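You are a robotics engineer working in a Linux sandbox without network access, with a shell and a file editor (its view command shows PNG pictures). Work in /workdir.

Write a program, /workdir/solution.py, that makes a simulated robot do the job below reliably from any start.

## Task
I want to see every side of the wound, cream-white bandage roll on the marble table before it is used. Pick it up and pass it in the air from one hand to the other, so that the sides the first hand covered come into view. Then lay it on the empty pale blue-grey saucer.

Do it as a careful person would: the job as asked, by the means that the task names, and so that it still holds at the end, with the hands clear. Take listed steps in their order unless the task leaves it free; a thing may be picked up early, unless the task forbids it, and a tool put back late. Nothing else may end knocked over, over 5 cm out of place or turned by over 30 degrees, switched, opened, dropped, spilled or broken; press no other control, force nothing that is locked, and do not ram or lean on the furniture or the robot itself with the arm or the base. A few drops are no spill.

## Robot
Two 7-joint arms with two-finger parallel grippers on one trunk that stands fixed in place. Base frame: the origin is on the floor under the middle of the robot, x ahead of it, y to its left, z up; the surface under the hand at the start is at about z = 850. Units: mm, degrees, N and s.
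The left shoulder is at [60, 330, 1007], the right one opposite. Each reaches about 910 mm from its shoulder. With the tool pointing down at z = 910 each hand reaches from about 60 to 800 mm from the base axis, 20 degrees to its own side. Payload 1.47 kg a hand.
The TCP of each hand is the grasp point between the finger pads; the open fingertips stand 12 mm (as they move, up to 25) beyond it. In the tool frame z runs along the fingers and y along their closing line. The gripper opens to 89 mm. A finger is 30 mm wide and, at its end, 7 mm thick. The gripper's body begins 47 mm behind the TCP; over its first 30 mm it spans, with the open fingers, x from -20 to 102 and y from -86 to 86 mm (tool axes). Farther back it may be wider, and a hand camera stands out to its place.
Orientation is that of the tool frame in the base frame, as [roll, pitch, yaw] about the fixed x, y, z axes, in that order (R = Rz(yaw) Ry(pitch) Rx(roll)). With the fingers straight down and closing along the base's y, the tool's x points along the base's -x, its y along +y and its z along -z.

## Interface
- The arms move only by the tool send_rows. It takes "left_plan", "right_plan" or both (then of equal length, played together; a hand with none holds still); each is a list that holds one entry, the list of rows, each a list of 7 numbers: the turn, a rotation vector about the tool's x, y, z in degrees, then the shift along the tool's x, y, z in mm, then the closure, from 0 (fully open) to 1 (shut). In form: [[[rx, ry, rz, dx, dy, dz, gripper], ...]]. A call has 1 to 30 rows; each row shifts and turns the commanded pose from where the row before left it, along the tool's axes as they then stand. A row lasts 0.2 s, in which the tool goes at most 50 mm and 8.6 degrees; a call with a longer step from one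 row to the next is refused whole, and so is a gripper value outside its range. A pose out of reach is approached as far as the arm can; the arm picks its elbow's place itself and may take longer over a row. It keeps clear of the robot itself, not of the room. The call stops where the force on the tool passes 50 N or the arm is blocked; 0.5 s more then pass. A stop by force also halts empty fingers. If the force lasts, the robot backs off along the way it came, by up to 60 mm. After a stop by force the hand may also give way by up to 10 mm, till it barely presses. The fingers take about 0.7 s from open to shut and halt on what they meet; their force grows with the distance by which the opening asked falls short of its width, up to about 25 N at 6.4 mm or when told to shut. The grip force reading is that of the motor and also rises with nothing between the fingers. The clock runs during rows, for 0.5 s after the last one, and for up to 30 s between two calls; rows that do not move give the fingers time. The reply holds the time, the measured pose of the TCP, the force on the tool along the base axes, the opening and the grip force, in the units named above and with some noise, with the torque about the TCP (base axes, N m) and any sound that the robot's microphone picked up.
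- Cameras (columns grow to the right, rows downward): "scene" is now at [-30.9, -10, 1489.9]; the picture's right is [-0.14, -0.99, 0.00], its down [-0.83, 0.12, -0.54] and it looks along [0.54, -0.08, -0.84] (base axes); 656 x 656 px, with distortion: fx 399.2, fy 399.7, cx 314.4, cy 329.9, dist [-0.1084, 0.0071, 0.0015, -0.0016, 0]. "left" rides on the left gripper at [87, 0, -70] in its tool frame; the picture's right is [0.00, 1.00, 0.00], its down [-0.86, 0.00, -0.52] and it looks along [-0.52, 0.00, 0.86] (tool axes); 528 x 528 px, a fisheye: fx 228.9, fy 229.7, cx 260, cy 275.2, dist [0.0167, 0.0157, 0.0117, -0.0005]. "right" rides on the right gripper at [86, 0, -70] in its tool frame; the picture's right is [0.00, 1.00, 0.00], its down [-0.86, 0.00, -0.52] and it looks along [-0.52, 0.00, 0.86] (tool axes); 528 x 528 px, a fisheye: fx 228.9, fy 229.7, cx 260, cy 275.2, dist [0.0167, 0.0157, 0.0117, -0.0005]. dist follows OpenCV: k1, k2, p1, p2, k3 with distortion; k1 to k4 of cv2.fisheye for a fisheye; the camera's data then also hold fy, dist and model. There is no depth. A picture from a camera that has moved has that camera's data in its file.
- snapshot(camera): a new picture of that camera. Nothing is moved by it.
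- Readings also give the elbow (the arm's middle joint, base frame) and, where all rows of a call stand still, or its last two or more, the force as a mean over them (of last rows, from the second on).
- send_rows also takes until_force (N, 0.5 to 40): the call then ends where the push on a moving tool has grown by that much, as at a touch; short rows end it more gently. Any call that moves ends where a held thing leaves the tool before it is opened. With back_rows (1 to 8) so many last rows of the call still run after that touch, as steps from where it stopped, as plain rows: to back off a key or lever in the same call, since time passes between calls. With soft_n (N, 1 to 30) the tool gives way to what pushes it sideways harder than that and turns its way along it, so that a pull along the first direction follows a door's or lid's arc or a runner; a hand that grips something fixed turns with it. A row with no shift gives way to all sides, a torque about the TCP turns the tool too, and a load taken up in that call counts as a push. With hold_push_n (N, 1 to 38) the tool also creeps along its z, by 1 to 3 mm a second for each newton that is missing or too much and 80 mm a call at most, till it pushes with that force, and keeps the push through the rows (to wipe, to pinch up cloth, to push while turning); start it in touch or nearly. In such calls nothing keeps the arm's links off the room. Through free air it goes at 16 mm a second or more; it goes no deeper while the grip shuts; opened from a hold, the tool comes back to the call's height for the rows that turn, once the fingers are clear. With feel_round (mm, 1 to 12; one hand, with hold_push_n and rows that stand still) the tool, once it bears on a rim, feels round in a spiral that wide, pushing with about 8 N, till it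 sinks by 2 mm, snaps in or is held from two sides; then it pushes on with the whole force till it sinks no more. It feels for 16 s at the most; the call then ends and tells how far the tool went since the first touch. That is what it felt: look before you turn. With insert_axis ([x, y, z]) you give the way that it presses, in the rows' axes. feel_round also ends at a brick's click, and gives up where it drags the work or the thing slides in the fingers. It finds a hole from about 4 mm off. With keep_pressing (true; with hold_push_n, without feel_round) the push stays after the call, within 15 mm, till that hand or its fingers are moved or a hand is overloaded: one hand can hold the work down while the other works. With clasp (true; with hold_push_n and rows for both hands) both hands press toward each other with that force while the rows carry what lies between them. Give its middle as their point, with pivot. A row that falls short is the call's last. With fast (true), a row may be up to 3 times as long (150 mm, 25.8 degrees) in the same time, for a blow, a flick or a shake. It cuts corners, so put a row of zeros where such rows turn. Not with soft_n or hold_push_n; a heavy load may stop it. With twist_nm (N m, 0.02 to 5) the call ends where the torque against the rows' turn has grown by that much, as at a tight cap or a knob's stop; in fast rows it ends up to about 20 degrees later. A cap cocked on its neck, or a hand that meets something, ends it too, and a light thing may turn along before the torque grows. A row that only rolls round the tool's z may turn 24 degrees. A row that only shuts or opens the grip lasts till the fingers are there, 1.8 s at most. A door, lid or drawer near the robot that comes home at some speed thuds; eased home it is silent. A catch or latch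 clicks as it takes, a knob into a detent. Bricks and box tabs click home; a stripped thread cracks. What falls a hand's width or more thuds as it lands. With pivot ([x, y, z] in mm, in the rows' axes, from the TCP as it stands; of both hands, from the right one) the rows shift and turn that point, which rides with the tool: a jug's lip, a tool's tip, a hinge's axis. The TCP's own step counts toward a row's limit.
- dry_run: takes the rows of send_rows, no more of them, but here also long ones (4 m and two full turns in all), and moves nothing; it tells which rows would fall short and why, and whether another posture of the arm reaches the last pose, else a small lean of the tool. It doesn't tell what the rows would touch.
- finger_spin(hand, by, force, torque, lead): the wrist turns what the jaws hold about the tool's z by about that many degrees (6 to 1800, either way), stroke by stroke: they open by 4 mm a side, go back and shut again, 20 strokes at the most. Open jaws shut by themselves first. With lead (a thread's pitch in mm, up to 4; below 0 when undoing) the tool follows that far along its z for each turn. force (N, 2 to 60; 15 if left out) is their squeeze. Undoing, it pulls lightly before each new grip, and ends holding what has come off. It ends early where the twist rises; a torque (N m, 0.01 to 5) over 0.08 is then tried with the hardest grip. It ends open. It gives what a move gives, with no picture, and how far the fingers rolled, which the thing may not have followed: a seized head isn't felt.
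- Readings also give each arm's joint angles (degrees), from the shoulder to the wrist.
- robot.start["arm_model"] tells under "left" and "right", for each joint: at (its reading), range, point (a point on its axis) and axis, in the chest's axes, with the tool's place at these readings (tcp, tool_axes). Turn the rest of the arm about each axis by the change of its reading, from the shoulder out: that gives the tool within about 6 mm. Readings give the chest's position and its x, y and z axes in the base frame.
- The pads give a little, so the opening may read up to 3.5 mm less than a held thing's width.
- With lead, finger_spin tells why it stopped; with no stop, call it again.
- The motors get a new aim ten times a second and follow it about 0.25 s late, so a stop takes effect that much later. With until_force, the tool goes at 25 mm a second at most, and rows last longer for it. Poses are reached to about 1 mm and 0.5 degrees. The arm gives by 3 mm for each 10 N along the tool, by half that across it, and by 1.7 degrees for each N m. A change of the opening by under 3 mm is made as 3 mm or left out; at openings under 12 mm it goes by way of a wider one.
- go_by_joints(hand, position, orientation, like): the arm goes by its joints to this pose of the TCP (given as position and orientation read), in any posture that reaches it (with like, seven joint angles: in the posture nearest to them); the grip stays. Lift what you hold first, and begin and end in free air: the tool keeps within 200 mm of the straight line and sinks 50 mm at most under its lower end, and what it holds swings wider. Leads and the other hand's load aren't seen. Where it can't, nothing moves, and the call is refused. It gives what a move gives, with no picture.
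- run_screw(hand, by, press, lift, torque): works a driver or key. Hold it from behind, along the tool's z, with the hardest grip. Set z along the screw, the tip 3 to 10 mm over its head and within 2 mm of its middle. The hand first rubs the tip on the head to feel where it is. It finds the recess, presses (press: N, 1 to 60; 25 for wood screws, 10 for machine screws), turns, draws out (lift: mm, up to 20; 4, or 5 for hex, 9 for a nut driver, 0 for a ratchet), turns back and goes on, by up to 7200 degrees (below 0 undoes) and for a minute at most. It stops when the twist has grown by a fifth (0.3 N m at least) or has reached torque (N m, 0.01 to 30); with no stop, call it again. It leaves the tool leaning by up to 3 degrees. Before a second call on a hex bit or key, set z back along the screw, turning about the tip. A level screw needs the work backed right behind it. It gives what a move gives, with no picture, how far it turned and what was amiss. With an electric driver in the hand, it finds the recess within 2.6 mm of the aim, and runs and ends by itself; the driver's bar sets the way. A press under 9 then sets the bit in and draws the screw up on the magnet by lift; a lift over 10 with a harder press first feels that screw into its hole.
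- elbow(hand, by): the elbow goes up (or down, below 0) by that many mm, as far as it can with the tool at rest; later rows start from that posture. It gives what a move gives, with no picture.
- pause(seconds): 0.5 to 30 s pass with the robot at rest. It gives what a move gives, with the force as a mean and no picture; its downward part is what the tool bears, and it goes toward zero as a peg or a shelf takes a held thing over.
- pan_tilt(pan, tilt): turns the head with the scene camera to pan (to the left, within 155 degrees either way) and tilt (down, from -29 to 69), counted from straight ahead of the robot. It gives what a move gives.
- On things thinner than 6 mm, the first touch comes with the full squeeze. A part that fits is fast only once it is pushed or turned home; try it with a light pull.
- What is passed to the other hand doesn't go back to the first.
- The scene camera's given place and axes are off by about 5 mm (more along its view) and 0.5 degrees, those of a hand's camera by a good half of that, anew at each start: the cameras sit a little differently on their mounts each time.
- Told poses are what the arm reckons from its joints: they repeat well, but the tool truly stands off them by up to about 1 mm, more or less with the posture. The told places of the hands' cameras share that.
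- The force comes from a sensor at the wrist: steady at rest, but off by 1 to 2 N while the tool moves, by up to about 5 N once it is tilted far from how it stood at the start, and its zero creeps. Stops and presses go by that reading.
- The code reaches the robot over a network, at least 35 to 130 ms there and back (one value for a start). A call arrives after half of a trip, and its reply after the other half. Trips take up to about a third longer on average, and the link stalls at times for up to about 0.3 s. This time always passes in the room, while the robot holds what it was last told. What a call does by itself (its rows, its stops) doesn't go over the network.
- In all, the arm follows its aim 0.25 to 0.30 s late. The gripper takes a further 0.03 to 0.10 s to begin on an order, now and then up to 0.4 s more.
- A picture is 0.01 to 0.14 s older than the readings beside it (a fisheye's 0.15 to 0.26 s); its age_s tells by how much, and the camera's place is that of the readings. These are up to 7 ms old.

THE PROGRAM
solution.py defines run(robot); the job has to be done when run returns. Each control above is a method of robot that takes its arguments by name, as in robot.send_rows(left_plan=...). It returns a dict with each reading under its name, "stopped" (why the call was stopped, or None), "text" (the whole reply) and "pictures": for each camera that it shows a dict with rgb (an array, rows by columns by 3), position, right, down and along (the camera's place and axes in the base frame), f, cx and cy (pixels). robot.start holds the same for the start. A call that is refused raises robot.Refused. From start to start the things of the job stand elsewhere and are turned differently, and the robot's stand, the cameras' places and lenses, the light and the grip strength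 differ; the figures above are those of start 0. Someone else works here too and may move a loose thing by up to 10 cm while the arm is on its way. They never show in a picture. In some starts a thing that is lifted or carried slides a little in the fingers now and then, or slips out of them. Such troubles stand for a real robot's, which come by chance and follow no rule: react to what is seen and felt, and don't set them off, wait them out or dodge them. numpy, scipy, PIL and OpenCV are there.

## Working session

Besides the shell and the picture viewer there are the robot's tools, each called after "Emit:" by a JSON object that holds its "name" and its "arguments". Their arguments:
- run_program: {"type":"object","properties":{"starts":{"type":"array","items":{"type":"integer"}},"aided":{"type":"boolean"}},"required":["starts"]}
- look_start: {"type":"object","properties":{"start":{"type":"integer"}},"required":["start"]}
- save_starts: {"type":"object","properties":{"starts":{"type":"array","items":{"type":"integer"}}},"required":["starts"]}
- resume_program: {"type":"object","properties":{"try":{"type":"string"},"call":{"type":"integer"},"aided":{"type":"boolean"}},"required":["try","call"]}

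Start 0 reads:
t: 0.0
left_position: [368.0, 135.9, 1175.1]
left_orientation: [-180.0, 0.0, -179.9]
left_force: [0.0, 0.0, 0.0]
left_wrist_torque: [0.0, 0.0, 0.0]
left_grip_width: 88.7
left_grasp_force: 0.0
left_joint angles: [66.1, -20.8, -25.1, 100.8, -8.8, 98.1, -138.7]
left_elbow: [55.8, 394.0, 1297.8]
right_position: [343.1, -188.7, 1134.1]
right_orientation: [180.0, 0.0, -180.0]
right_force: [0.0, 0.0, 0.0]
right_wrist_torque: [0.0, 0.0, 0.0]
right_grip_width: 88.7
right_grasp_force: 0.0
right_joint angles: [63.3, -33.6, -24.2, 116.4, -13.2, 94.7, -138.3]
right_elbow: [24.1, -449.0, 1277.0]
chest position: [-0.0, 0.0, 1007.0]
chest axes: [[1.0, 0.0, 0.0], [0.0, 1.0, 0.0], [0.0, 0.0, 1.0]]
head pan, tilt: [-8.0, 57.2]
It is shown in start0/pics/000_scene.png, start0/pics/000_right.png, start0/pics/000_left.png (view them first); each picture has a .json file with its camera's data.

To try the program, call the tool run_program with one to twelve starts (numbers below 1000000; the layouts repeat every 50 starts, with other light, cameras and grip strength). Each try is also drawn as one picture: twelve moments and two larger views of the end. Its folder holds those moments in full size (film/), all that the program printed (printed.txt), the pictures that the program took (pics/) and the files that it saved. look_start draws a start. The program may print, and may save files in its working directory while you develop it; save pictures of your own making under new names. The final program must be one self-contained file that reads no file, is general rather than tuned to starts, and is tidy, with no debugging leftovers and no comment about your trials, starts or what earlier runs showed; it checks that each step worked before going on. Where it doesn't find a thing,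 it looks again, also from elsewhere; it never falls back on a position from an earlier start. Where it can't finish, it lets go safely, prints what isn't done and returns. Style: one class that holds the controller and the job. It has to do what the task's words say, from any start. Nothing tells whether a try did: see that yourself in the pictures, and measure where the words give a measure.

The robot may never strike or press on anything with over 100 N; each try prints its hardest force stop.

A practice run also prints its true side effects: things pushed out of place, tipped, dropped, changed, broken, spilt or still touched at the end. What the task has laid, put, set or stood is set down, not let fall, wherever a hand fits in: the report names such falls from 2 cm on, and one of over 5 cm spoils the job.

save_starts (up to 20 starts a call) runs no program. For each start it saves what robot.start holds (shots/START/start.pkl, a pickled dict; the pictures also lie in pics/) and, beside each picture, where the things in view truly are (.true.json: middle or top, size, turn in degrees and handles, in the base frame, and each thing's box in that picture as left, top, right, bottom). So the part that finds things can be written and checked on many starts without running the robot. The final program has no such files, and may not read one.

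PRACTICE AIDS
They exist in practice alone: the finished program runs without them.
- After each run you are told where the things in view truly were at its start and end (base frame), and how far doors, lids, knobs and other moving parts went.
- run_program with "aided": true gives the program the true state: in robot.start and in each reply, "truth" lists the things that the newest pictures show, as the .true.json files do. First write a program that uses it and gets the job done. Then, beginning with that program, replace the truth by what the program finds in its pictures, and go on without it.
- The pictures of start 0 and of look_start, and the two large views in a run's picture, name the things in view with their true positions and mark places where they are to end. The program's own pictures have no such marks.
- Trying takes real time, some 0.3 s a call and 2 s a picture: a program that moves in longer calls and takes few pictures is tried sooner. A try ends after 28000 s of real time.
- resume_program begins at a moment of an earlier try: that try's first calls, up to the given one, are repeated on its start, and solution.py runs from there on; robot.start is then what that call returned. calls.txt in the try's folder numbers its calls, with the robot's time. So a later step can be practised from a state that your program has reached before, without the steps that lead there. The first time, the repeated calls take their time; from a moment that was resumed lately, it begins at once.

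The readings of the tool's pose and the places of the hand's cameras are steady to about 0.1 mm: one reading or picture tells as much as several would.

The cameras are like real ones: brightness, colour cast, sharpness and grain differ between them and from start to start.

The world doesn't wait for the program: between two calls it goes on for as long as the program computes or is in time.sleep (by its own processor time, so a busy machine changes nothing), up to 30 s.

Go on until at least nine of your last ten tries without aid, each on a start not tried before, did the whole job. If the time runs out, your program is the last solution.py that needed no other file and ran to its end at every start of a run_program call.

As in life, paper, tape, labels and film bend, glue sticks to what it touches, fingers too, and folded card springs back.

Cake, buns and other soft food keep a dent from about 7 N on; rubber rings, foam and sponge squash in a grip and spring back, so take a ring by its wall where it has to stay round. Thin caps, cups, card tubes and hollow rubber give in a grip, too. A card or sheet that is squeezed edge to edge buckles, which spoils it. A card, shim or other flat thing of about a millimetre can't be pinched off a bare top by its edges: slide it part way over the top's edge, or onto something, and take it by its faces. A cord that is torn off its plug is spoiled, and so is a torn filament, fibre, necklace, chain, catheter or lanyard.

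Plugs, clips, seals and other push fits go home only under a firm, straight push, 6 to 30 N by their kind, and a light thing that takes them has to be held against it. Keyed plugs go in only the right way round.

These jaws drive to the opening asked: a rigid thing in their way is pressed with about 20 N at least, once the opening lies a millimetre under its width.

```bash
cd /workdir; ls -laR . | head -50; cat start0/pics/*.json; nproc; python3 -c "import cv2, scipy, numpy; print(cv2.__version__, scipy.__version__, numpy.__version__)"
```

```text
.:
total 16
drwxr-xr-x  4 agent agent 4096 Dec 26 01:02 .
drwxr-xr-x 22 root  root  4096 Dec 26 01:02 ..
drwxr-xr-x  2 agent agent 4096 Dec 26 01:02 pics
drwxr-xr-x  3 agent agent 4096 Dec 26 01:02 start0

./pics:
total 8
drwxr-xr-x 2 agent agent 4096 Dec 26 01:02 .
drwxr-xr-x 4 agent agent 4096 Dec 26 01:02 ..

./start0:
total 12
drwxr-xr-x 3 agent agent 4096 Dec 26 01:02 .
drwxr-xr-x 4 agent agent 4096 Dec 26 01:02 ..
drwxr-xr-x 2 agent agent 4096 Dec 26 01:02 pics

./start0/pics:
total 1340
drwxr-xr-x 2 agent agent   4096 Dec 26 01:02 .
drwxr-xr-x 3 agent agent   4096 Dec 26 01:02 ..
-rw-r--r-- 1 agent agent    265 Jan  1  1970 000_left.json
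-rw-r--r-- 1 agent agent 365312 Jan  1  1970 000_left.png
-rw-r--r-- 1 agent agent    270 Jan  1  1970 000_right.json
-rw-r--r-- 1 agent agent 362014 Jan  1  1970 000_right.png
-rw-r--r-- 1 agent agent    275 Jan  1  1970 000_scene.json
-rw-r--r-- 1 agent agent 615232 Jan  1  1970 000_scene.png
{"position": [282.0, 135.4, 1244.1], "right": [-0.0008, 1.0, 0.0014], "down": [0.855, -0.0, 0.5187], "along": [0.5187, 0.0015, -0.855], "f": 228.9, "cx": 260.0, "cy": 275.2, "fy": 229.7, "dist": [0.0167, 0.0157, 0.0117, -0.0005], "model": "fisheye", "age_s": 0.249}{"position": [256.5, -189.0, 1203.4], "right": [0.0003, 1.0, 0.0031], "down": [0.8553, -0.0019, 0.5181], "along": [0.5182, 0.0025, -0.8553], "f": 228.9, "cx": 260.0, "cy": 275.2, "fy": 229.7, "dist": [0.0167, 0.0157, 0.0117, -0.0005], "model": "fisheye", "age_s": 0.198}{"position": [-30.9, -10.0, 1489.9], "right": [-0.1395, -0.9902, 0.0], "down": [-0.832, 0.1173, -0.5422], "along": [0.5369, -0.0757, -0.8403], "f": 399.2, "cx": 314.4, "cy": 329.9, "fy": 399.7, "dist": [-0.1084, 0.0071, 0.0015, -0.0016, 0], "model": "radial", "age_s": 0.071}2
4.12.0 1.16.1 2.3.5
```

View /workdir/start0/pics/000_scene.png

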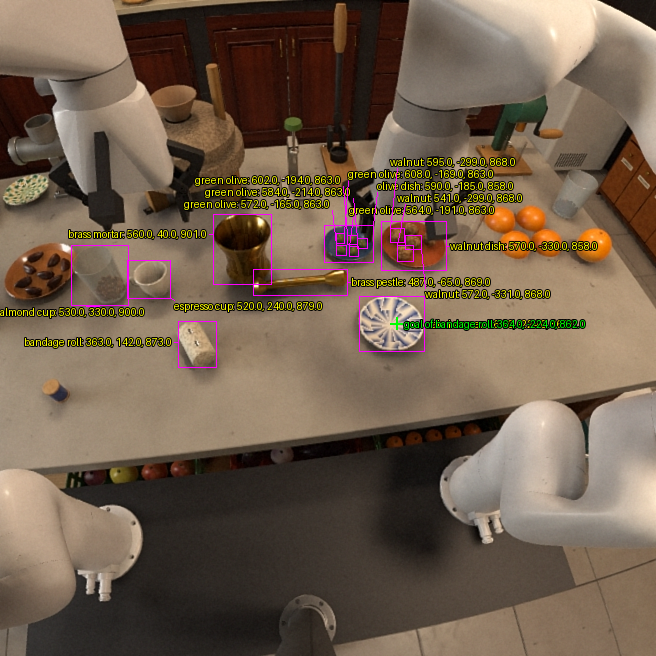

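View /workdir/start0/pics/000_right.png

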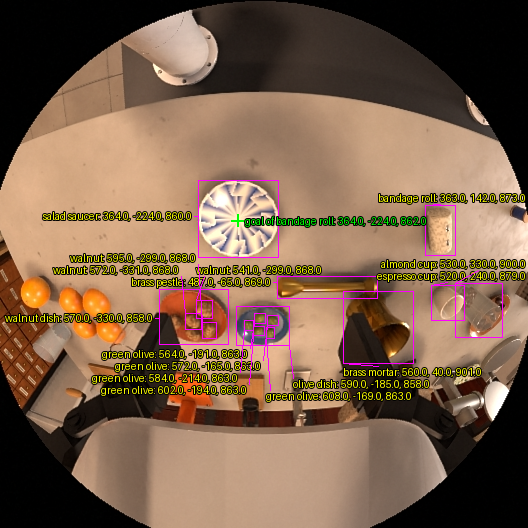

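View /workdir/start0/pics/000_left.png

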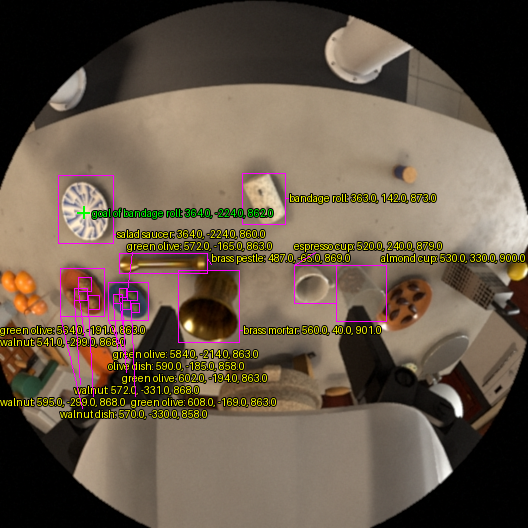

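Emit:
{"name": "save_starts", "arguments": {"starts": [0,1,2,3,4,5,6,7,8,9,10,11,12,13,14,15,16,17,18,19]}}

```text
shots/0: start.pkl, pics/000_scene.true.json, pics/000_right.true.json, pics/000_left.true.json
shots/1: start.pkl, pics/000_scene.true.json, pics/000_right.true.json, pics/000_left.true.json
shots/2: start.pkl, pics/000_scene.true.json, pics/000_right.true.json, pics/000_left.true.json
shots/3: start.pkl, pics/000_scene.true.json, pics/000_right.true.json, pics/000_left.true.json
shots/4: start.pkl, pics/000_scene.true.json, pics/000_right.true.json, pics/000_left.true.json
shots/5: start.pkl, pics/000_scene.true.json, pics/000_right.true.json, pics/000_left.true.json
shots/6: start.pkl, pics/000_scene.true.json, pics/000_right.true.json, pics/000_left.true.json
shots/7: start.pkl, pics/000_scene.true.json, pics/000_right.true.json, pics/000_left.true.json
shots/8: start.pkl, pics/000_scene.true.json, pics/000_right.true.json, pics/000_left.true.json
shots/9: start.pkl, pics/000_scene.true.json, pics/000_right.true.json, pics/000_left.true.json
shots/10: start.pkl, pics/000_scene.true.json, pics/000_right.true.json, pics/000_left.true.json
shots/11: start.pkl, pics/000_scene.true.json, pics/000_right.true.json, pics/000_left.true.json
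shots/12: start.pkl, pics/000_scene.true.json, pics/000_right.true.json, pics/000_left.true.json
shots/13: start.pkl, pics/000_scene.true.json, pics/000_right.true.json, pics/000_left.true.json
shots/14: start.pkl, pics/000_scene.true.json, pics/000_right.true.json, pics/000_left.true.json
shots/15: start.pkl, pics/000_scene.true.json, pics/000_right.true.json, pics/000_left.true.json
shots/16: start.pkl, pics/000_scene.true.json, pics/000_right.true.json, pics/000_left.true.json
shots/17: start.pkl, pics/000_scene.true.json, pics/000_right.true.json, pics/000_left.true.json
shots/18: start.pkl, pics/000_scene.true.json, pics/000_right.true.json, pics/000_left.true.json
shots/19: start.pkl, pics/000_scene.true.json, pics/000_right.true.json, pics/000_left.true.json
```

```bash
cd /workdir; ls shots/0 shots/0/pics; cat shots/0/pics/000_scene.true.json; python3 -c "
import pickle
d=pickle.load(open('shots/0/start.pkl','rb'))
for k,v in d.items():
    if k=='pictures':
        for c,p in v.items(): print(c,{a:(b if a!='rgb' else b.shape) for a,b in p.items()})
    else: print(k,repr(v))
"
```

```text
shots/0:
pics
start.pkl

shots/0/pics:
000_left.json
000_left.png
000_left.true.json
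000_right.json
000_right.png
000_right.true.json
000_scene.json
000_scene.png
000_scene.true.json
{"time_s": 0.0, "things": [{"name": "bandage roll", "centre": [363.0, 142.0, 873.0], "size": [75.0, 46.0, 46.0], "yaw": 24.0, "tilt": 0, "foot_top_z": [850.0, 896.0], "box": [178, 321, 216, 367]}, {"name": "salad saucer", "centre": [364.0, -224.0, 860.0], "size": [124.0, 124.0, 20.0], "yaw": 164.0, "tilt": 0, "foot_top_z": [850.0, 870.0], "box": [359, 296, 424, 351]}, {"name": "brass pestle", "centre": [487.0, -65.0, 869.0], "size": [38.0, 38.0, 190.0], "yaw": 0.0, "tilt": 90, "foot_top_z": [847.0, 891.0], "handles": [[487.0, -30.0, 869.0]], "box": [253, 269, 347, 295]}, {"name": "espresso cup", "centre": [520.0, 240.0, 879.0], "size": [86.0, 66.0, 58.0], "yaw": 90.0, "tilt": 0, "foot_top_z": [850.0, 908.0], "handles": [[520.0, 278.0, 885.0]], "box": [127, 260, 170, 298]}, {"name": "green olive", "centre": [564.0, -191.0, 863.0], "size": [25.0, 19.0, 18.0], "yaw": 144.0, "tilt": 0, "foot_top_z": [854.0, 872.0], "box": [349, 246, 358, 256]}, {"name": "walnut", "centre": [541.0, -299.0, 868.0], "size": [37.0, 31.0, 29.0], "yaw": 60.0, "tilt": 0, "foot_top_z": [854.0, 883.0], "box": [397, 245, 413, 261]}, {"name": "green olive", "centre": [572.0, -165.0, 863.0], "size": [25.0, 19.0, 18.0], "yaw": 47.0, "tilt": 0, "foot_top_z": [854.0, 872.0], "box": [336, 245, 346, 255]}, {"name": "brass mortar", "centre": [560.0, 40.0, 901.0], "size": [112.0, 107.0, 102.0], "yaw": 90.0, "tilt": 0, "foot_top_z": [850.0, 952.0], "box": [213, 214, 271, 284]}, {"name": "green olive", "centre": [584.0, -214.0, 863.0], "size": [25.0, 19.0, 18.0], "yaw": -164.0, "tilt": 0, "foot_top_z": [854.0, 872.0], "box": [357, 238, 367, 248]}, {"name": "olive dish", "centre": [590.0, -185.0, 858.0], "size": [110.0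, 110.0, 17.0], "yaw": 90.0, "tilt": 0, "foot_top_z": [850.0, 867.0], "box": [324, 225, 373, 262]}, {"name": "green olive", "centre": [602.0, -194.0, 863.0], "size": [25.0, 19.0, 18.0], "yaw": -56.0, "tilt": 0, "foot_top_z": [854.0, 872.0], "box": [347, 235, 357, 244]}, {"name": "almond cup", "centre": [530.0, 330.0, 900.0], "size": [78.0, 74.0, 100.0], "yaw": 90.0, "tilt": 0, "foot_top_z": [850.0, 950.0], "box": [71, 245, 128, 305]}, {"name": "walnut", "centre": [572.0, -331.0, 868.0], "size": [37.0, 31.0, 29.0], "yaw": -129.0, "tilt": 0, "foot_top_z": [854.0, 883.0], "box": [405, 235, 421, 249]}, {"name": "green olive", "centre": [608.0, -169.0, 863.0], "size": [25.0, 19.0, 18.0], "yaw": 4.0, "tilt": 0, "foot_top_z": [854.0, 872.0], "box": [336, 233, 344, 243]}, {"name": "walnut", "centre": [595.0, -299.0, 868.0], "size": [37.0, 31.0, 29.0], "yaw": 165.0, "tilt": 0, "foot_top_z": [854.0, 883.0], "box": [390, 228, 404, 242]}, {"name": "walnut dish", "centre": [570.0, -330.0, 858.0], "size": [146.0, 146.0, 17.0], "yaw": 90.0, "tilt": 0, "foot_top_z": [850.0, 867.0], "box": [381, 221, 446, 270]}]}stopped None
text 't: 0.0\nleft_position: [368.0, 135.9, 1175.1]\nleft_orientation: [-180.0, 0.0, -179.9]\nleft_force: [0.0, 0.0, 0.0]\nleft_wrist_torque: [0.0, 0.0, 0.0]\nleft_grip_width: 88.7\nleft_grasp_force: 0.0\nleft_joint angles: [66.1, -20.8, -25.1, 100.8, -8.8, 98.1, -138.7]\nleft_elbow: [55.8, 394.0, 1297.8]\nright_position: [343.1, -188.7, 1134.1]\nright_orientation: [180.0, 0.0, -180.0]\nright_force: [0.0, 0.0, 0.0]\nright_wrist_torque: [0.0, 0.0, 0.0]\nright_grip_width: 88.7\nright_grasp_force: 0.0\nright_joint angles: [63.3, -33.6, -24.2, 116.4, -13.2, 94.7, -138.3]\nright_elbow: [24.1, -449.0, 1277.0]\nchest position: [-0.0, 0.0, 1007.0]\nchest axes: [[1.0, 0.0, 0.0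], [0.0, 1.0, 0.0], [0.0, 0.0, 1.0]]\nhead pan, tilt: [-8.0, 57.2]'
t 0.0
left_position [368.0, 135.9, 1175.1]
left_orientation [-180.0, 0.0, -179.9]
left_force [0.0, 0.0, 0.0]
left_wrist_torque [0.0, 0.0, 0.0]
left_grip_width 88.7
left_grasp_force 0.0
left_joint angles [66.1, -20.8, -25.1, 100.8, -8.8, 98.1, -138.7]
left_elbow [55.8, 394.0, 1297.8]
right_position [343.1, -188.7, 1134.1]
right_orientation [180.0, 0.0, -180.0]
right_force [0.0, 0.0, 0.0]
right_wrist_torque [0.0, 0.0, 0.0]
right_grip_width 88.7
right_grasp_force 0.0
right_joint angles [63.3, -33.6, -24.2, 116.4, -13.2, 94.7, -138.3]
right_elbow [24.1, -449.0, 1277.0]
chest position [-0.0, 0.0, 1007.0]
chest axes [[1.0, 0.0, 0.0], [0.0, 1.0, 0.0], [0.0, 0.0, 1.0]]
head pan, tilt [-8.0, 57.2]
scene {'position': array([ -30.9,  -10. , 1489.9]), 'right': array([-0.1395, -0.9902,  0.    ]), 'down': array([-0.832 ,  0.1173, -0.5422]), 'along': array([ 0.5369, -0.0757, -0.8403]), 'f': 399.2, 'cx': 314.4, 'cy': 329.9, 'fy': 399.7, 'dist': array([-0.1084,  0.0071,  0.0015, -0.0016,  0.    ]), 'model': 'radial', 'age_s': 0.071, 'rgb': (656, 656, 3)}
right {'position': array([ 256.5, -189. , 1203.4]), 'right': array([3.0e-04, 1.0e+00, 3.1e-03]), 'down': array([ 0.8553, -0.0019,  0.5181]), 'along': array([ 0.5182,  0.0025, -0.8553]), 'f': 228.9, 'cx': 260.0, 'cy': 275.2, 'fy': 229.7, 'dist': array([ 0.0167,  0.0157,  0.0117, -0.0005]), 'model': 'fisheye', 'age_s': 0.198, 'rgb': (528, 528, 3)}
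left {'position': array([ 282. ,  135.4, 1244.1]), 'right': array([-8.0e-04,  1.0e+00,  1.4e-03]), 'down': array([ 0.855 , -0.    ,  0.5187]), 'along': array([ 0.5187,  0.0015, -0.855 ]), 'f': 228.9, 'cx': 260.0, 'cy': 275.2, 'fy': 229.7, 'dist': array([ 0.0167,  0.0157,  0.0117, -0.0005]), 'model': 'fisheye', 'age_s': 0.249, 'rgb': (528, 528, 3)}
arm_model {'left': {'at': [66.15, -20.85, -25.11, 100.82, -8.76, 98.07, -138.65], 'range': [[-175.0, 175.0], [-116.0, 118.0], [-175.0, 175.0], [-3.0, 181.0], [-175.0, 175.0], [-95.0, 178.0], [-175.0, 175.0]], 'point': [[60.0, 330.0, 0.0], [60.0, 330.0, 0.0], [17.8, 425.4, 273.8], [56.2, 393.8, 290.7], [310.8, 186.2, 414.9], [310.8, 186.2, 414.9], [367.9, 136.0, 318.0]], 'axis': [[0.0, 0.0, -1.0], [0.9146, 0.4044, 0.0], [0.1439, -0.3255, -0.9345], [0.6678, 0.7288, -0.151], [-0.7443, 0.6528, -0.1412], [0.6594, 0.7518, -0.0002], [-0.0005, 0.0007, 1.0]], 'slides': [False, False, False, False, False, False, False], 'tcp': [368.0, 135.9, 168.2], 'tool_axes': [[-1.0, -0.0017, -0.0005], [-0.0017, 1.0, -0.0007], [0.0005, -0.0007, -1.0]]}, 'right': {'at': [63.32, -33.63, -24.22, 116.38, -13.15, 94.71, -138.33], 'range': [[-175.0, 175.0], [-116.0, 118.0], [-175.0, 175.0], [-3.0, 181.0], [-175.0, 175.0], [-95.0, 178.0], [-175.0, 175.0]], 'point': [[60.0, -330.0, 0.0], [60.0, -330.0, 0.0], [-12.9, -475.0, 244.0], [24.3, -449.0, 270.5], [286.3, -239.4, 374.0], [286.3, -239.4, 374.0], [343.1, -188.8, 277.0]], 'axis': [[0.0, 0.0, 1.0], [-0.8935, 0.449, 0.0], [-0.2487, -0.4949, 0.8326], [-0.6615, 0.7147, 0.2272], [0.7444, 0.6626, 0.0826], [-0.6649, 0.7469, 0.0005], [0.0, 0.0007, -1.0]], 'slides': [False, False, False, False, False, False, False], 'tcp': [343.1, -188.7, 127.2], 'tool_axes': [[-1.0, -0.0002, 0.0], [-0.0002, 1.0, 0.0007], [0.0, 0.0007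, -1.0]]}}
```

```bash
cd /workdir; mkdir -p dev; cat > dev/summ.py <<'E'
import pickle, json, glob, sys, os
for s in sorted(int(x) for x in os.listdir('shots')):
    d=pickle.load(open(f'shots/{s}/start.pkl','rb'))
    th={}
    for c in ['scene','left','right']:
        for t in json.load(open(f'shots/{s}/pics/000_{c}.true.json'))['things']:
            th.setdefault(t['name'],t)
    r=th.get('bandage roll'); 
    sa=[t for n,t in th.items() if 'saucer' in n]
    print(s,'L',d['left_position'],d['left_orientation'],'R',d['right_position'],d['right_orientation'],d['head pan, tilt'],d['chest position'])
    print('    roll',r and (r['centre'],r['size'],r['yaw'],r['tilt'],r['foot_top_z']),[(t['name'],t['centre'],t['size']) for t in sa])
    print('    ',[(n,t['centre'][:2],t['foot_top_z'][1]) for n,t in th.items() if n not in('bandage roll','green olive','walnut') and 'saucer' not in n])
E
python3 dev/summ.py
python3 -c "
from PIL import Image
for k in range(0,20,6):
    im=Image.new('RGB',(656*3,656*2))
    for i in range(6):
        if k+i<20: im.paste(Image.open(f'shots/{k+i}/pics/000_scene.png'),(656*(i%3),656*(i//3)))
    im.save(f'dev/m{k}.png')
"
```

```text
0 L [368.0, 135.9, 1175.1] [-180.0, 0.0, -179.9] R [343.1, -188.7, 1134.1] [180.0, 0.0, -180.0] [-8.0, 57.2] [-0.0, 0.0, 1007.0]
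    roll ([363.0, 142.0, 873.0], [75.0, 46.0, 46.0], 24.0, 0, [850.0, 896.0]) [('salad saucer', [364.0, -224.0, 860.0], [124.0, 124.0, 20.0])]
     [('brass pestle', [487.0, -65.0], 891.0), ('espresso cup', [520.0, 240.0], 908.0), ('brass mortar', [560.0, 40.0], 952.0), ('olive dish', [590.0, -185.0], 867.0), ('almond cup', [530.0, 330.0], 950.0), ('walnut dish', [570.0, -330.0], 867.0)]
1 L [387.5, 56.5, 1079.3] [-180.0, 0.0, -180.0] R [325.7, -217.3, 1133.6] [-180.0, 0.0, -179.9] [-14.2, 54.2] [0.1, 0.1, 1007.0]
    roll ([365.0, 254.0, 873.0], [75.0, 46.0, 46.0], -107.0, 0, [850.0, 896.0]) [('salad saucer', [264.0, -422.0, 860.0], [124.0, 124.0, 20.0])]
     [('brass pestle', [487.0, -15.0], 891.0), ('brass mortar', [560.0, 90.0], 952.0), ('blue thread reel', [300.0, 227.0], 890.0), ('espresso cup', [520.0, 290.0], 908.0), ('olive dish', [590.0, -135.0], 867.0), ('walnut dish', [570.0, -280.0], 867.0)]
2 L [318.7, 30.7, 1163.9] [-180.0, 0.0, -180.0] R [327.2, -214.7, 1166.5] [-180.0, -0.1, -179.9] [-12.7, 48.8] [-0.1, 0.1, 1007.1]
    roll ([380.0, 156.0, 873.0], [75.0, 46.0, 46.0], 84.0, 0, [850.0, 896.0]) [('salad saucer', [309.0, -355.0, 860.0], [124.0, 124.0, 20.0])]
     [('blue thread reel', [300.0, 147.0], 890.0), ('brass pestle', [487.0, -65.0], 891.0), ('brass mortar', [560.0, 40.0], 952.0), ('espresso cup', [520.0, 240.0], 908.0), ('olive dish', [590.0, -185.0], 867.0), ('walnut dish', [570.0, -330.0], 867.0)]
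3 L [501.0, 80.4, 1097.1] [-180.0, 0.0, -179.9] R [397.1, -237.2, 1080.4] [179.9, 0.0, 179.9] [0.0, 63.5] [0.2, -0.0, 1006.8]
    roll ([293.0, 15.0, 873.0], [75.0, 46.0, 46.0], 51.0, 0, [850.0, 896.0]) [('salad saucer', [312.0, -159.0, 860.0], [124.0, 124.0, 20.0])]
     [('brass mortar', [560.0, 40.0], 952.0), ('espresso cup', [520.0, 240.0], 908.0), ('brass pestle', [487.0, -65.0], 891.0), ('walnut dish', [570.0, -330.0], 867.0), ('olive dish', [590.0, -185.0], 867.0)]
4 L [327.6, 327.3, 1135.2] [180.0, 0.1, -180.0] R [461.3, -36.6, 1115.0] [180.0, 0.0, -180.0] [12.1, 54.6] [-0.1, -0.0, 1006.9]
    roll ([411.0, 309.0, 873.0], [75.0, 46.0, 46.0], 58.0, 0, [850.0, 896.0]) [('salad saucer', [310.0, -91.0, 860.0], [124.0, 124.0, 20.0])]Traceback (most recent call last):
  File "/workdir/dev/summ.py", line 12, in <module>
    print('    ',[(n,t['centre'][:2],t['foot_top_z'][1]) for n,t in th.items() if n not in('bandage roll','green olive','walnut') and 'saucer' not in n])
                                     ~^^^^^^^^^^^^^^
KeyError: 'foot_top_z'
```

View /workdir/dev/m0.png

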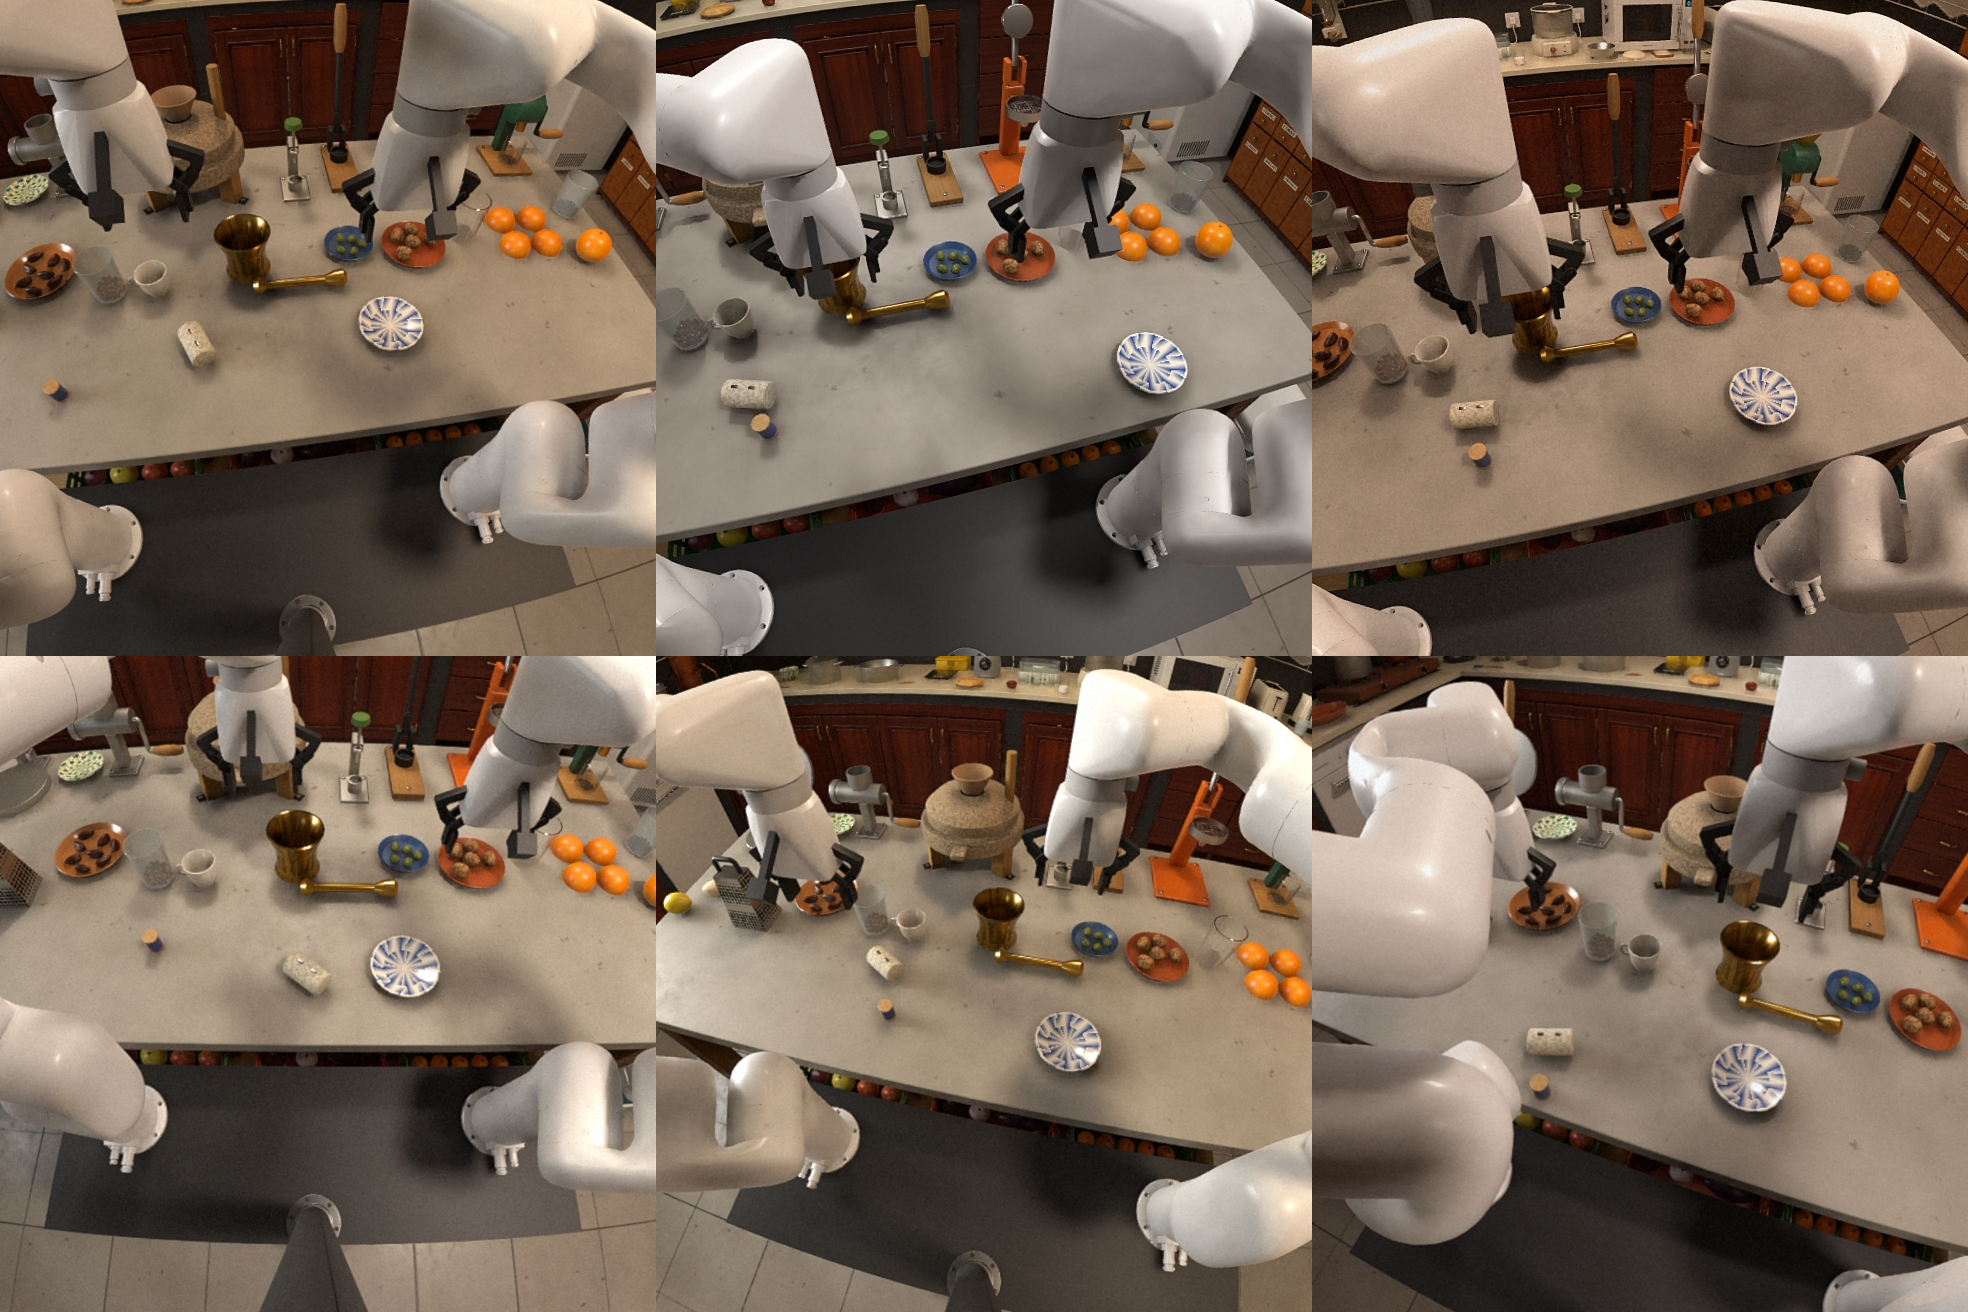

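```bash
cd /workdir; cat > dev/summ.py <<'E'
import pickle, json, glob, sys, os
names=set()
for s in sorted(int(x) for x in os.listdir('shots')):
    d=pickle.load(open(f'shots/{s}/start.pkl','rb'))
    th={}
    for c in ['scene','left','right']:
        for t in json.load(open(f'shots/{s}/pics/000_{c}.true.json'))['things']:
            th.setdefault(t['name'],t)
    names|=set(th)
    r=th.get('bandage roll'); 
    sa=[t for n,t in th.items() if 'saucer' in n]
    g=lambda n: [int(v) for v in th[n]['centre'][:2]] if n in th else None
    I=lambda v:[int(x) for x in v]
    print(s,'L',I(d['left_position']),'R',I(d['right_position']),d['head pan, tilt'],'roll',r and (I(r['centre']),int(r['yaw']),r['tilt']),'sau',[I(t['centre']) for t in sa],'reel',g('blue thread reel'),'mortar',g('brass mortar'))
print(names)
print(th.get('blue thread reel'))
E
python3 dev/summ.py
```

```text
0 L [368, 135, 1175] R [343, -188, 1134] [-8.0, 57.2] roll ([363, 142, 873], 24, 0) sau [[364, -224, 860]] reel None mortar [560, 40]
1 L [387, 56, 1079] R [325, -217, 1133] [-14.2, 54.2] roll ([365, 254, 873], -107, 0) sau [[264, -422, 860]] reel [300, 227] mortar [560, 90]
2 L [318, 30, 1163] R [327, -214, 1166] [-12.7, 48.8] roll ([380, 156, 873], 84, 0) sau [[309, -355, 860]] reel [300, 147] mortar [560, 40]
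3 L [501, 80, 1097] R [397, -237, 1080] [0.0, 63.5] roll ([293, 15, 873], 51, 0) sau [[312, -159, 860]] reel None mortar [560, 40]
4 L [327, 327, 1135] R [461, -36, 1115] [12.1, 54.6] roll ([411, 309, 873], 58, 0) sau [[310, -91, 860]] reel [300, 264] mortar [560, 90]
5 L [388, 361, 1089] R [391, 0, 1178] [19.4, 51.3] roll ([282, 270, 873], -71, 0) sau [[334, -64, 860]] reel [200, 250] mortar [560, -10]
6 L [357, 293, 1102] R [388, -46, 1120] [18.5, 57.4] roll ([364, 221, 873], 27, 0) sau [[288, -3, 860]] reel [300, 291] mortar [560, 90]
7 L [410, 215, 1089] R [351, -172, 1108] [-1.6, 56.6] roll ([417, 85, 873], -8, 0) sau [[259, -58, 860]] reel [210, 300] mortar [560, 40]
8 L [391, 5, 1147] R [340, -314, 1167] [-16.2, 54.7] roll ([359, -22, 873], 113, 0) sau [[299, -203, 860]] reel [300, 214] mortar [560, -10]
9 L [488, 29, 1105] R [333, -320, 1157] [-29.9, 65.3] roll ([269, 3, 873], -68, 0) sau [[283, -206, 860]] reel [300, 251] mortar [560, 90]
10 L [361, 389, 1149] R [320, 12, 1173] [30.5, 54.3] roll ([327, 344, 873], -67, 0) sau [[353, 88, 860]] reel [300, 439] mortar [560, 90]
11 L [316, -51, 1148] R [401, -460, 1114] [-20.7, 58.3] roll ([212, 85, 873], -94, 0) sau [[372, -515, 860]] reel [300, 162] mortar [560, 40]
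12 L [386, 63, 1161] R [314, -233, 1148] [-23.3, 68.8] roll ([205, 24, 873], 43, 0) sau [[270, -191, 860]] reel [300, 263] mortar [560, 90]
13 L [318, 227, 1165] R [386, -65, 1089] [15.4, 58.7] roll ([428, 226, 873], 86, 0) sau [[336, -64, 860]] reel [300, 182] mortar [560, 40]
14 L [343, 187, 1123] R [360, -153, 1087] [5.5, 63.7] roll ([284, 227, 873], 135, 0) sau [[317, -178, 860]] reel None mortar [560, 90]
15 L [359, 519, 1086] R [386, 66, 1077] [26.2, 66.4] roll ([246, 283, 873], -154, 0) sau [[257, 48, 860]] reel [361, 350] mortar [560, 90]
16 L [389, 40, 1051] R [324, -219, 1176] [-10.6, 62.4] roll ([207, 106, 873], -101, 0) sau [[338, -239, 860]] reel [300, 397] mortar [560, 40]
17 L [390, -23, 1152] R [304, -453, 1074] [-36.4, 61.7] roll ([369, -162, 873], 33, 0) sau [[338, -356, 860]] reel [300, 147] mortar [560, 40]
18 L [463, 470, 1103] R [462, 18, 1087] [12.8, 62.9] roll ([246, 230, 873], 29, 0) sau [[341, 67, 860]] reel [300, 475] mortar [560, 40]
19 L [403, 227, 1088] R [384, -73, 1121] [-2.8, 60.6] roll ([439, 221, 873], 106, 0) sau [[422, -85, 860]] reel [350, 429] mortar [610, 40]
{'blue thread reel', 'date dish', 'brass mortar', 'date', 'walnut', 'bandage roll', 'olive dish', 'almond cup', 'walnut dish', 'olive pitter plunger', 'zest grater', 'water glass', 'orange half', 'salad saucer', 'brass pestle', 'espresso cup', 'green olive', 'orange'}
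{'name': 'blue thread reel', 'centre': [350.0, 429.0, 870.0], 'size': [30.0, 30.0, 40.0], 'yaw': 90.0, 'tilt': 0, 'foot_top_z': [850.0, 890.0], 'box': [61, 311, 85, 334]}
```

View /workdir/dev/m6.png

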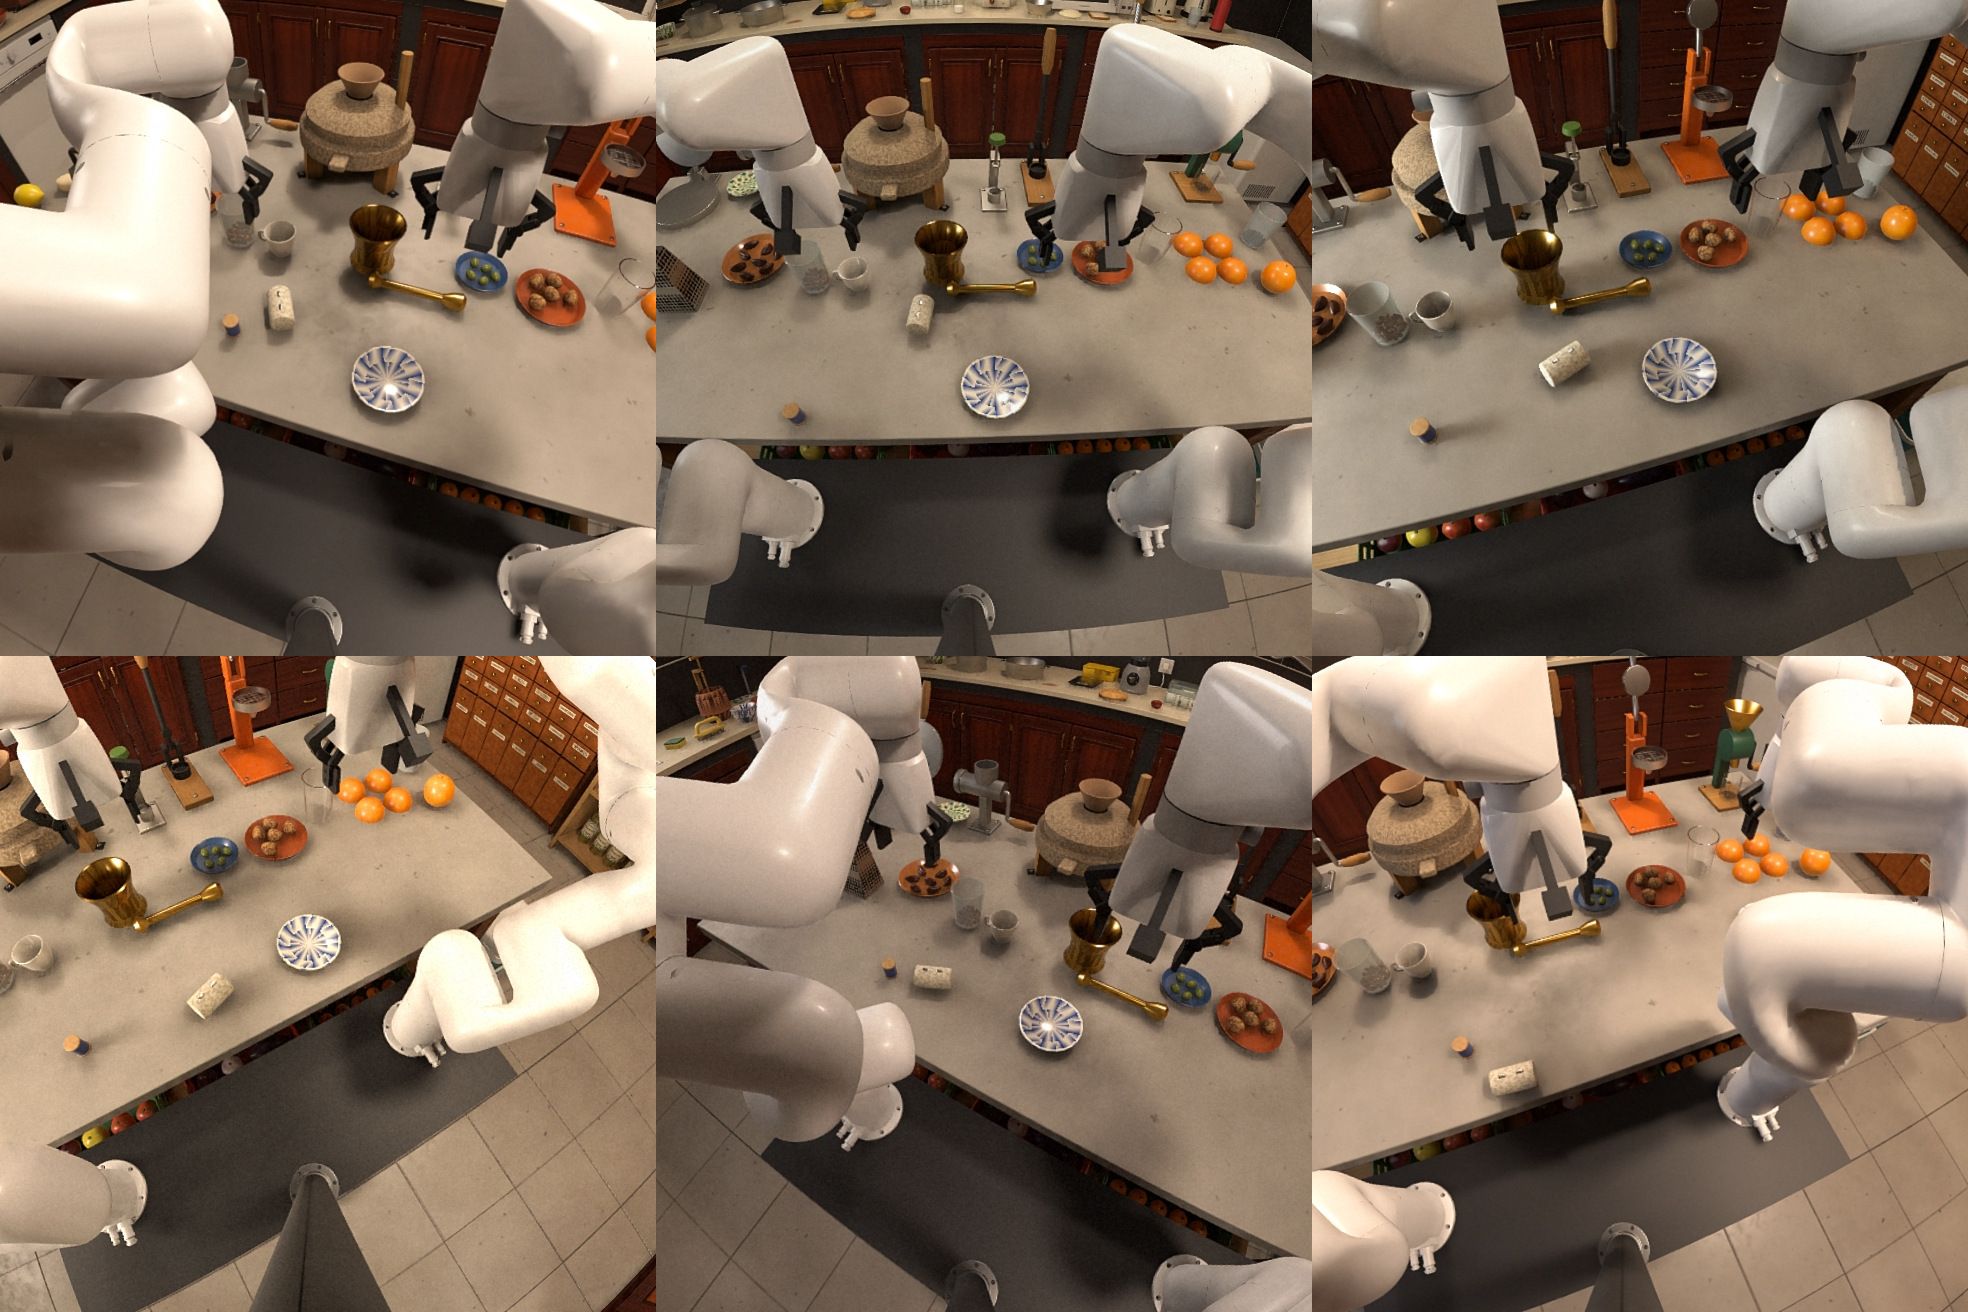

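View /workdir/dev/m12.png

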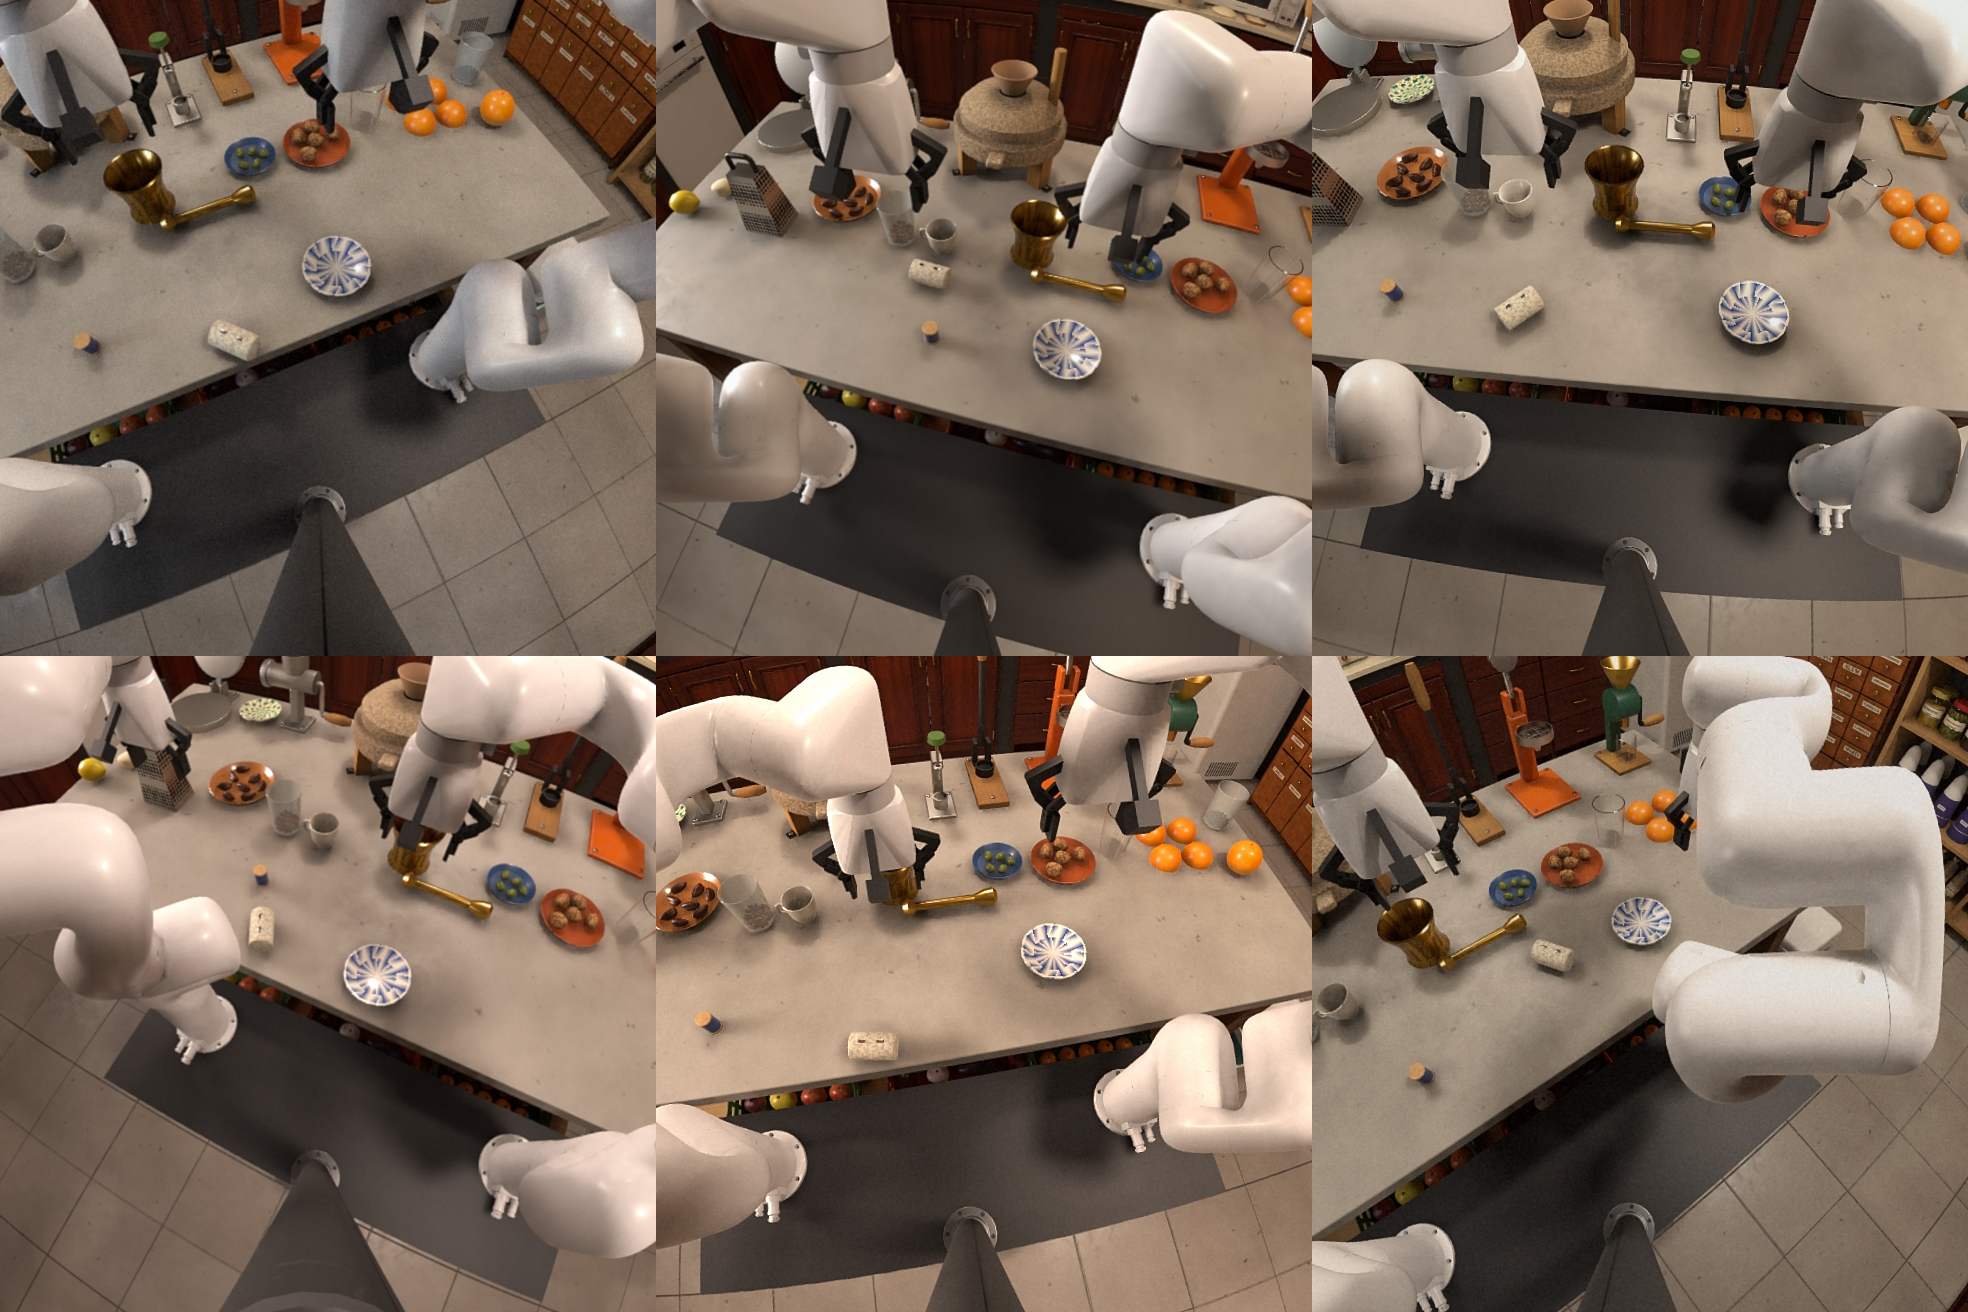

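```bash
cd /workdir; python3 -c "
from PIL import Image
import json
im=Image.new('RGB',(5*300,4*300))
for s in range(20):
    t=[t for t in json.load(open(f'shots/{s}/pics/000_left.true.json'))['things'] if t['name']=='bandage roll']
    if not t: continue
    b=t[0]['box']; cx=(b[0]+b[2])//2; cy=(b[1]+b[3])//2
    im.paste(Image.open(f'shots/{s}/pics/000_left.png').crop((cx-50,cy-50,cx+50,cy+50)).resize((300,300),Image.BICUBIC),(300*(s%5),300*(s//5)))
im.save('dev/rolls.png')
"
```

```text
(no output)
```

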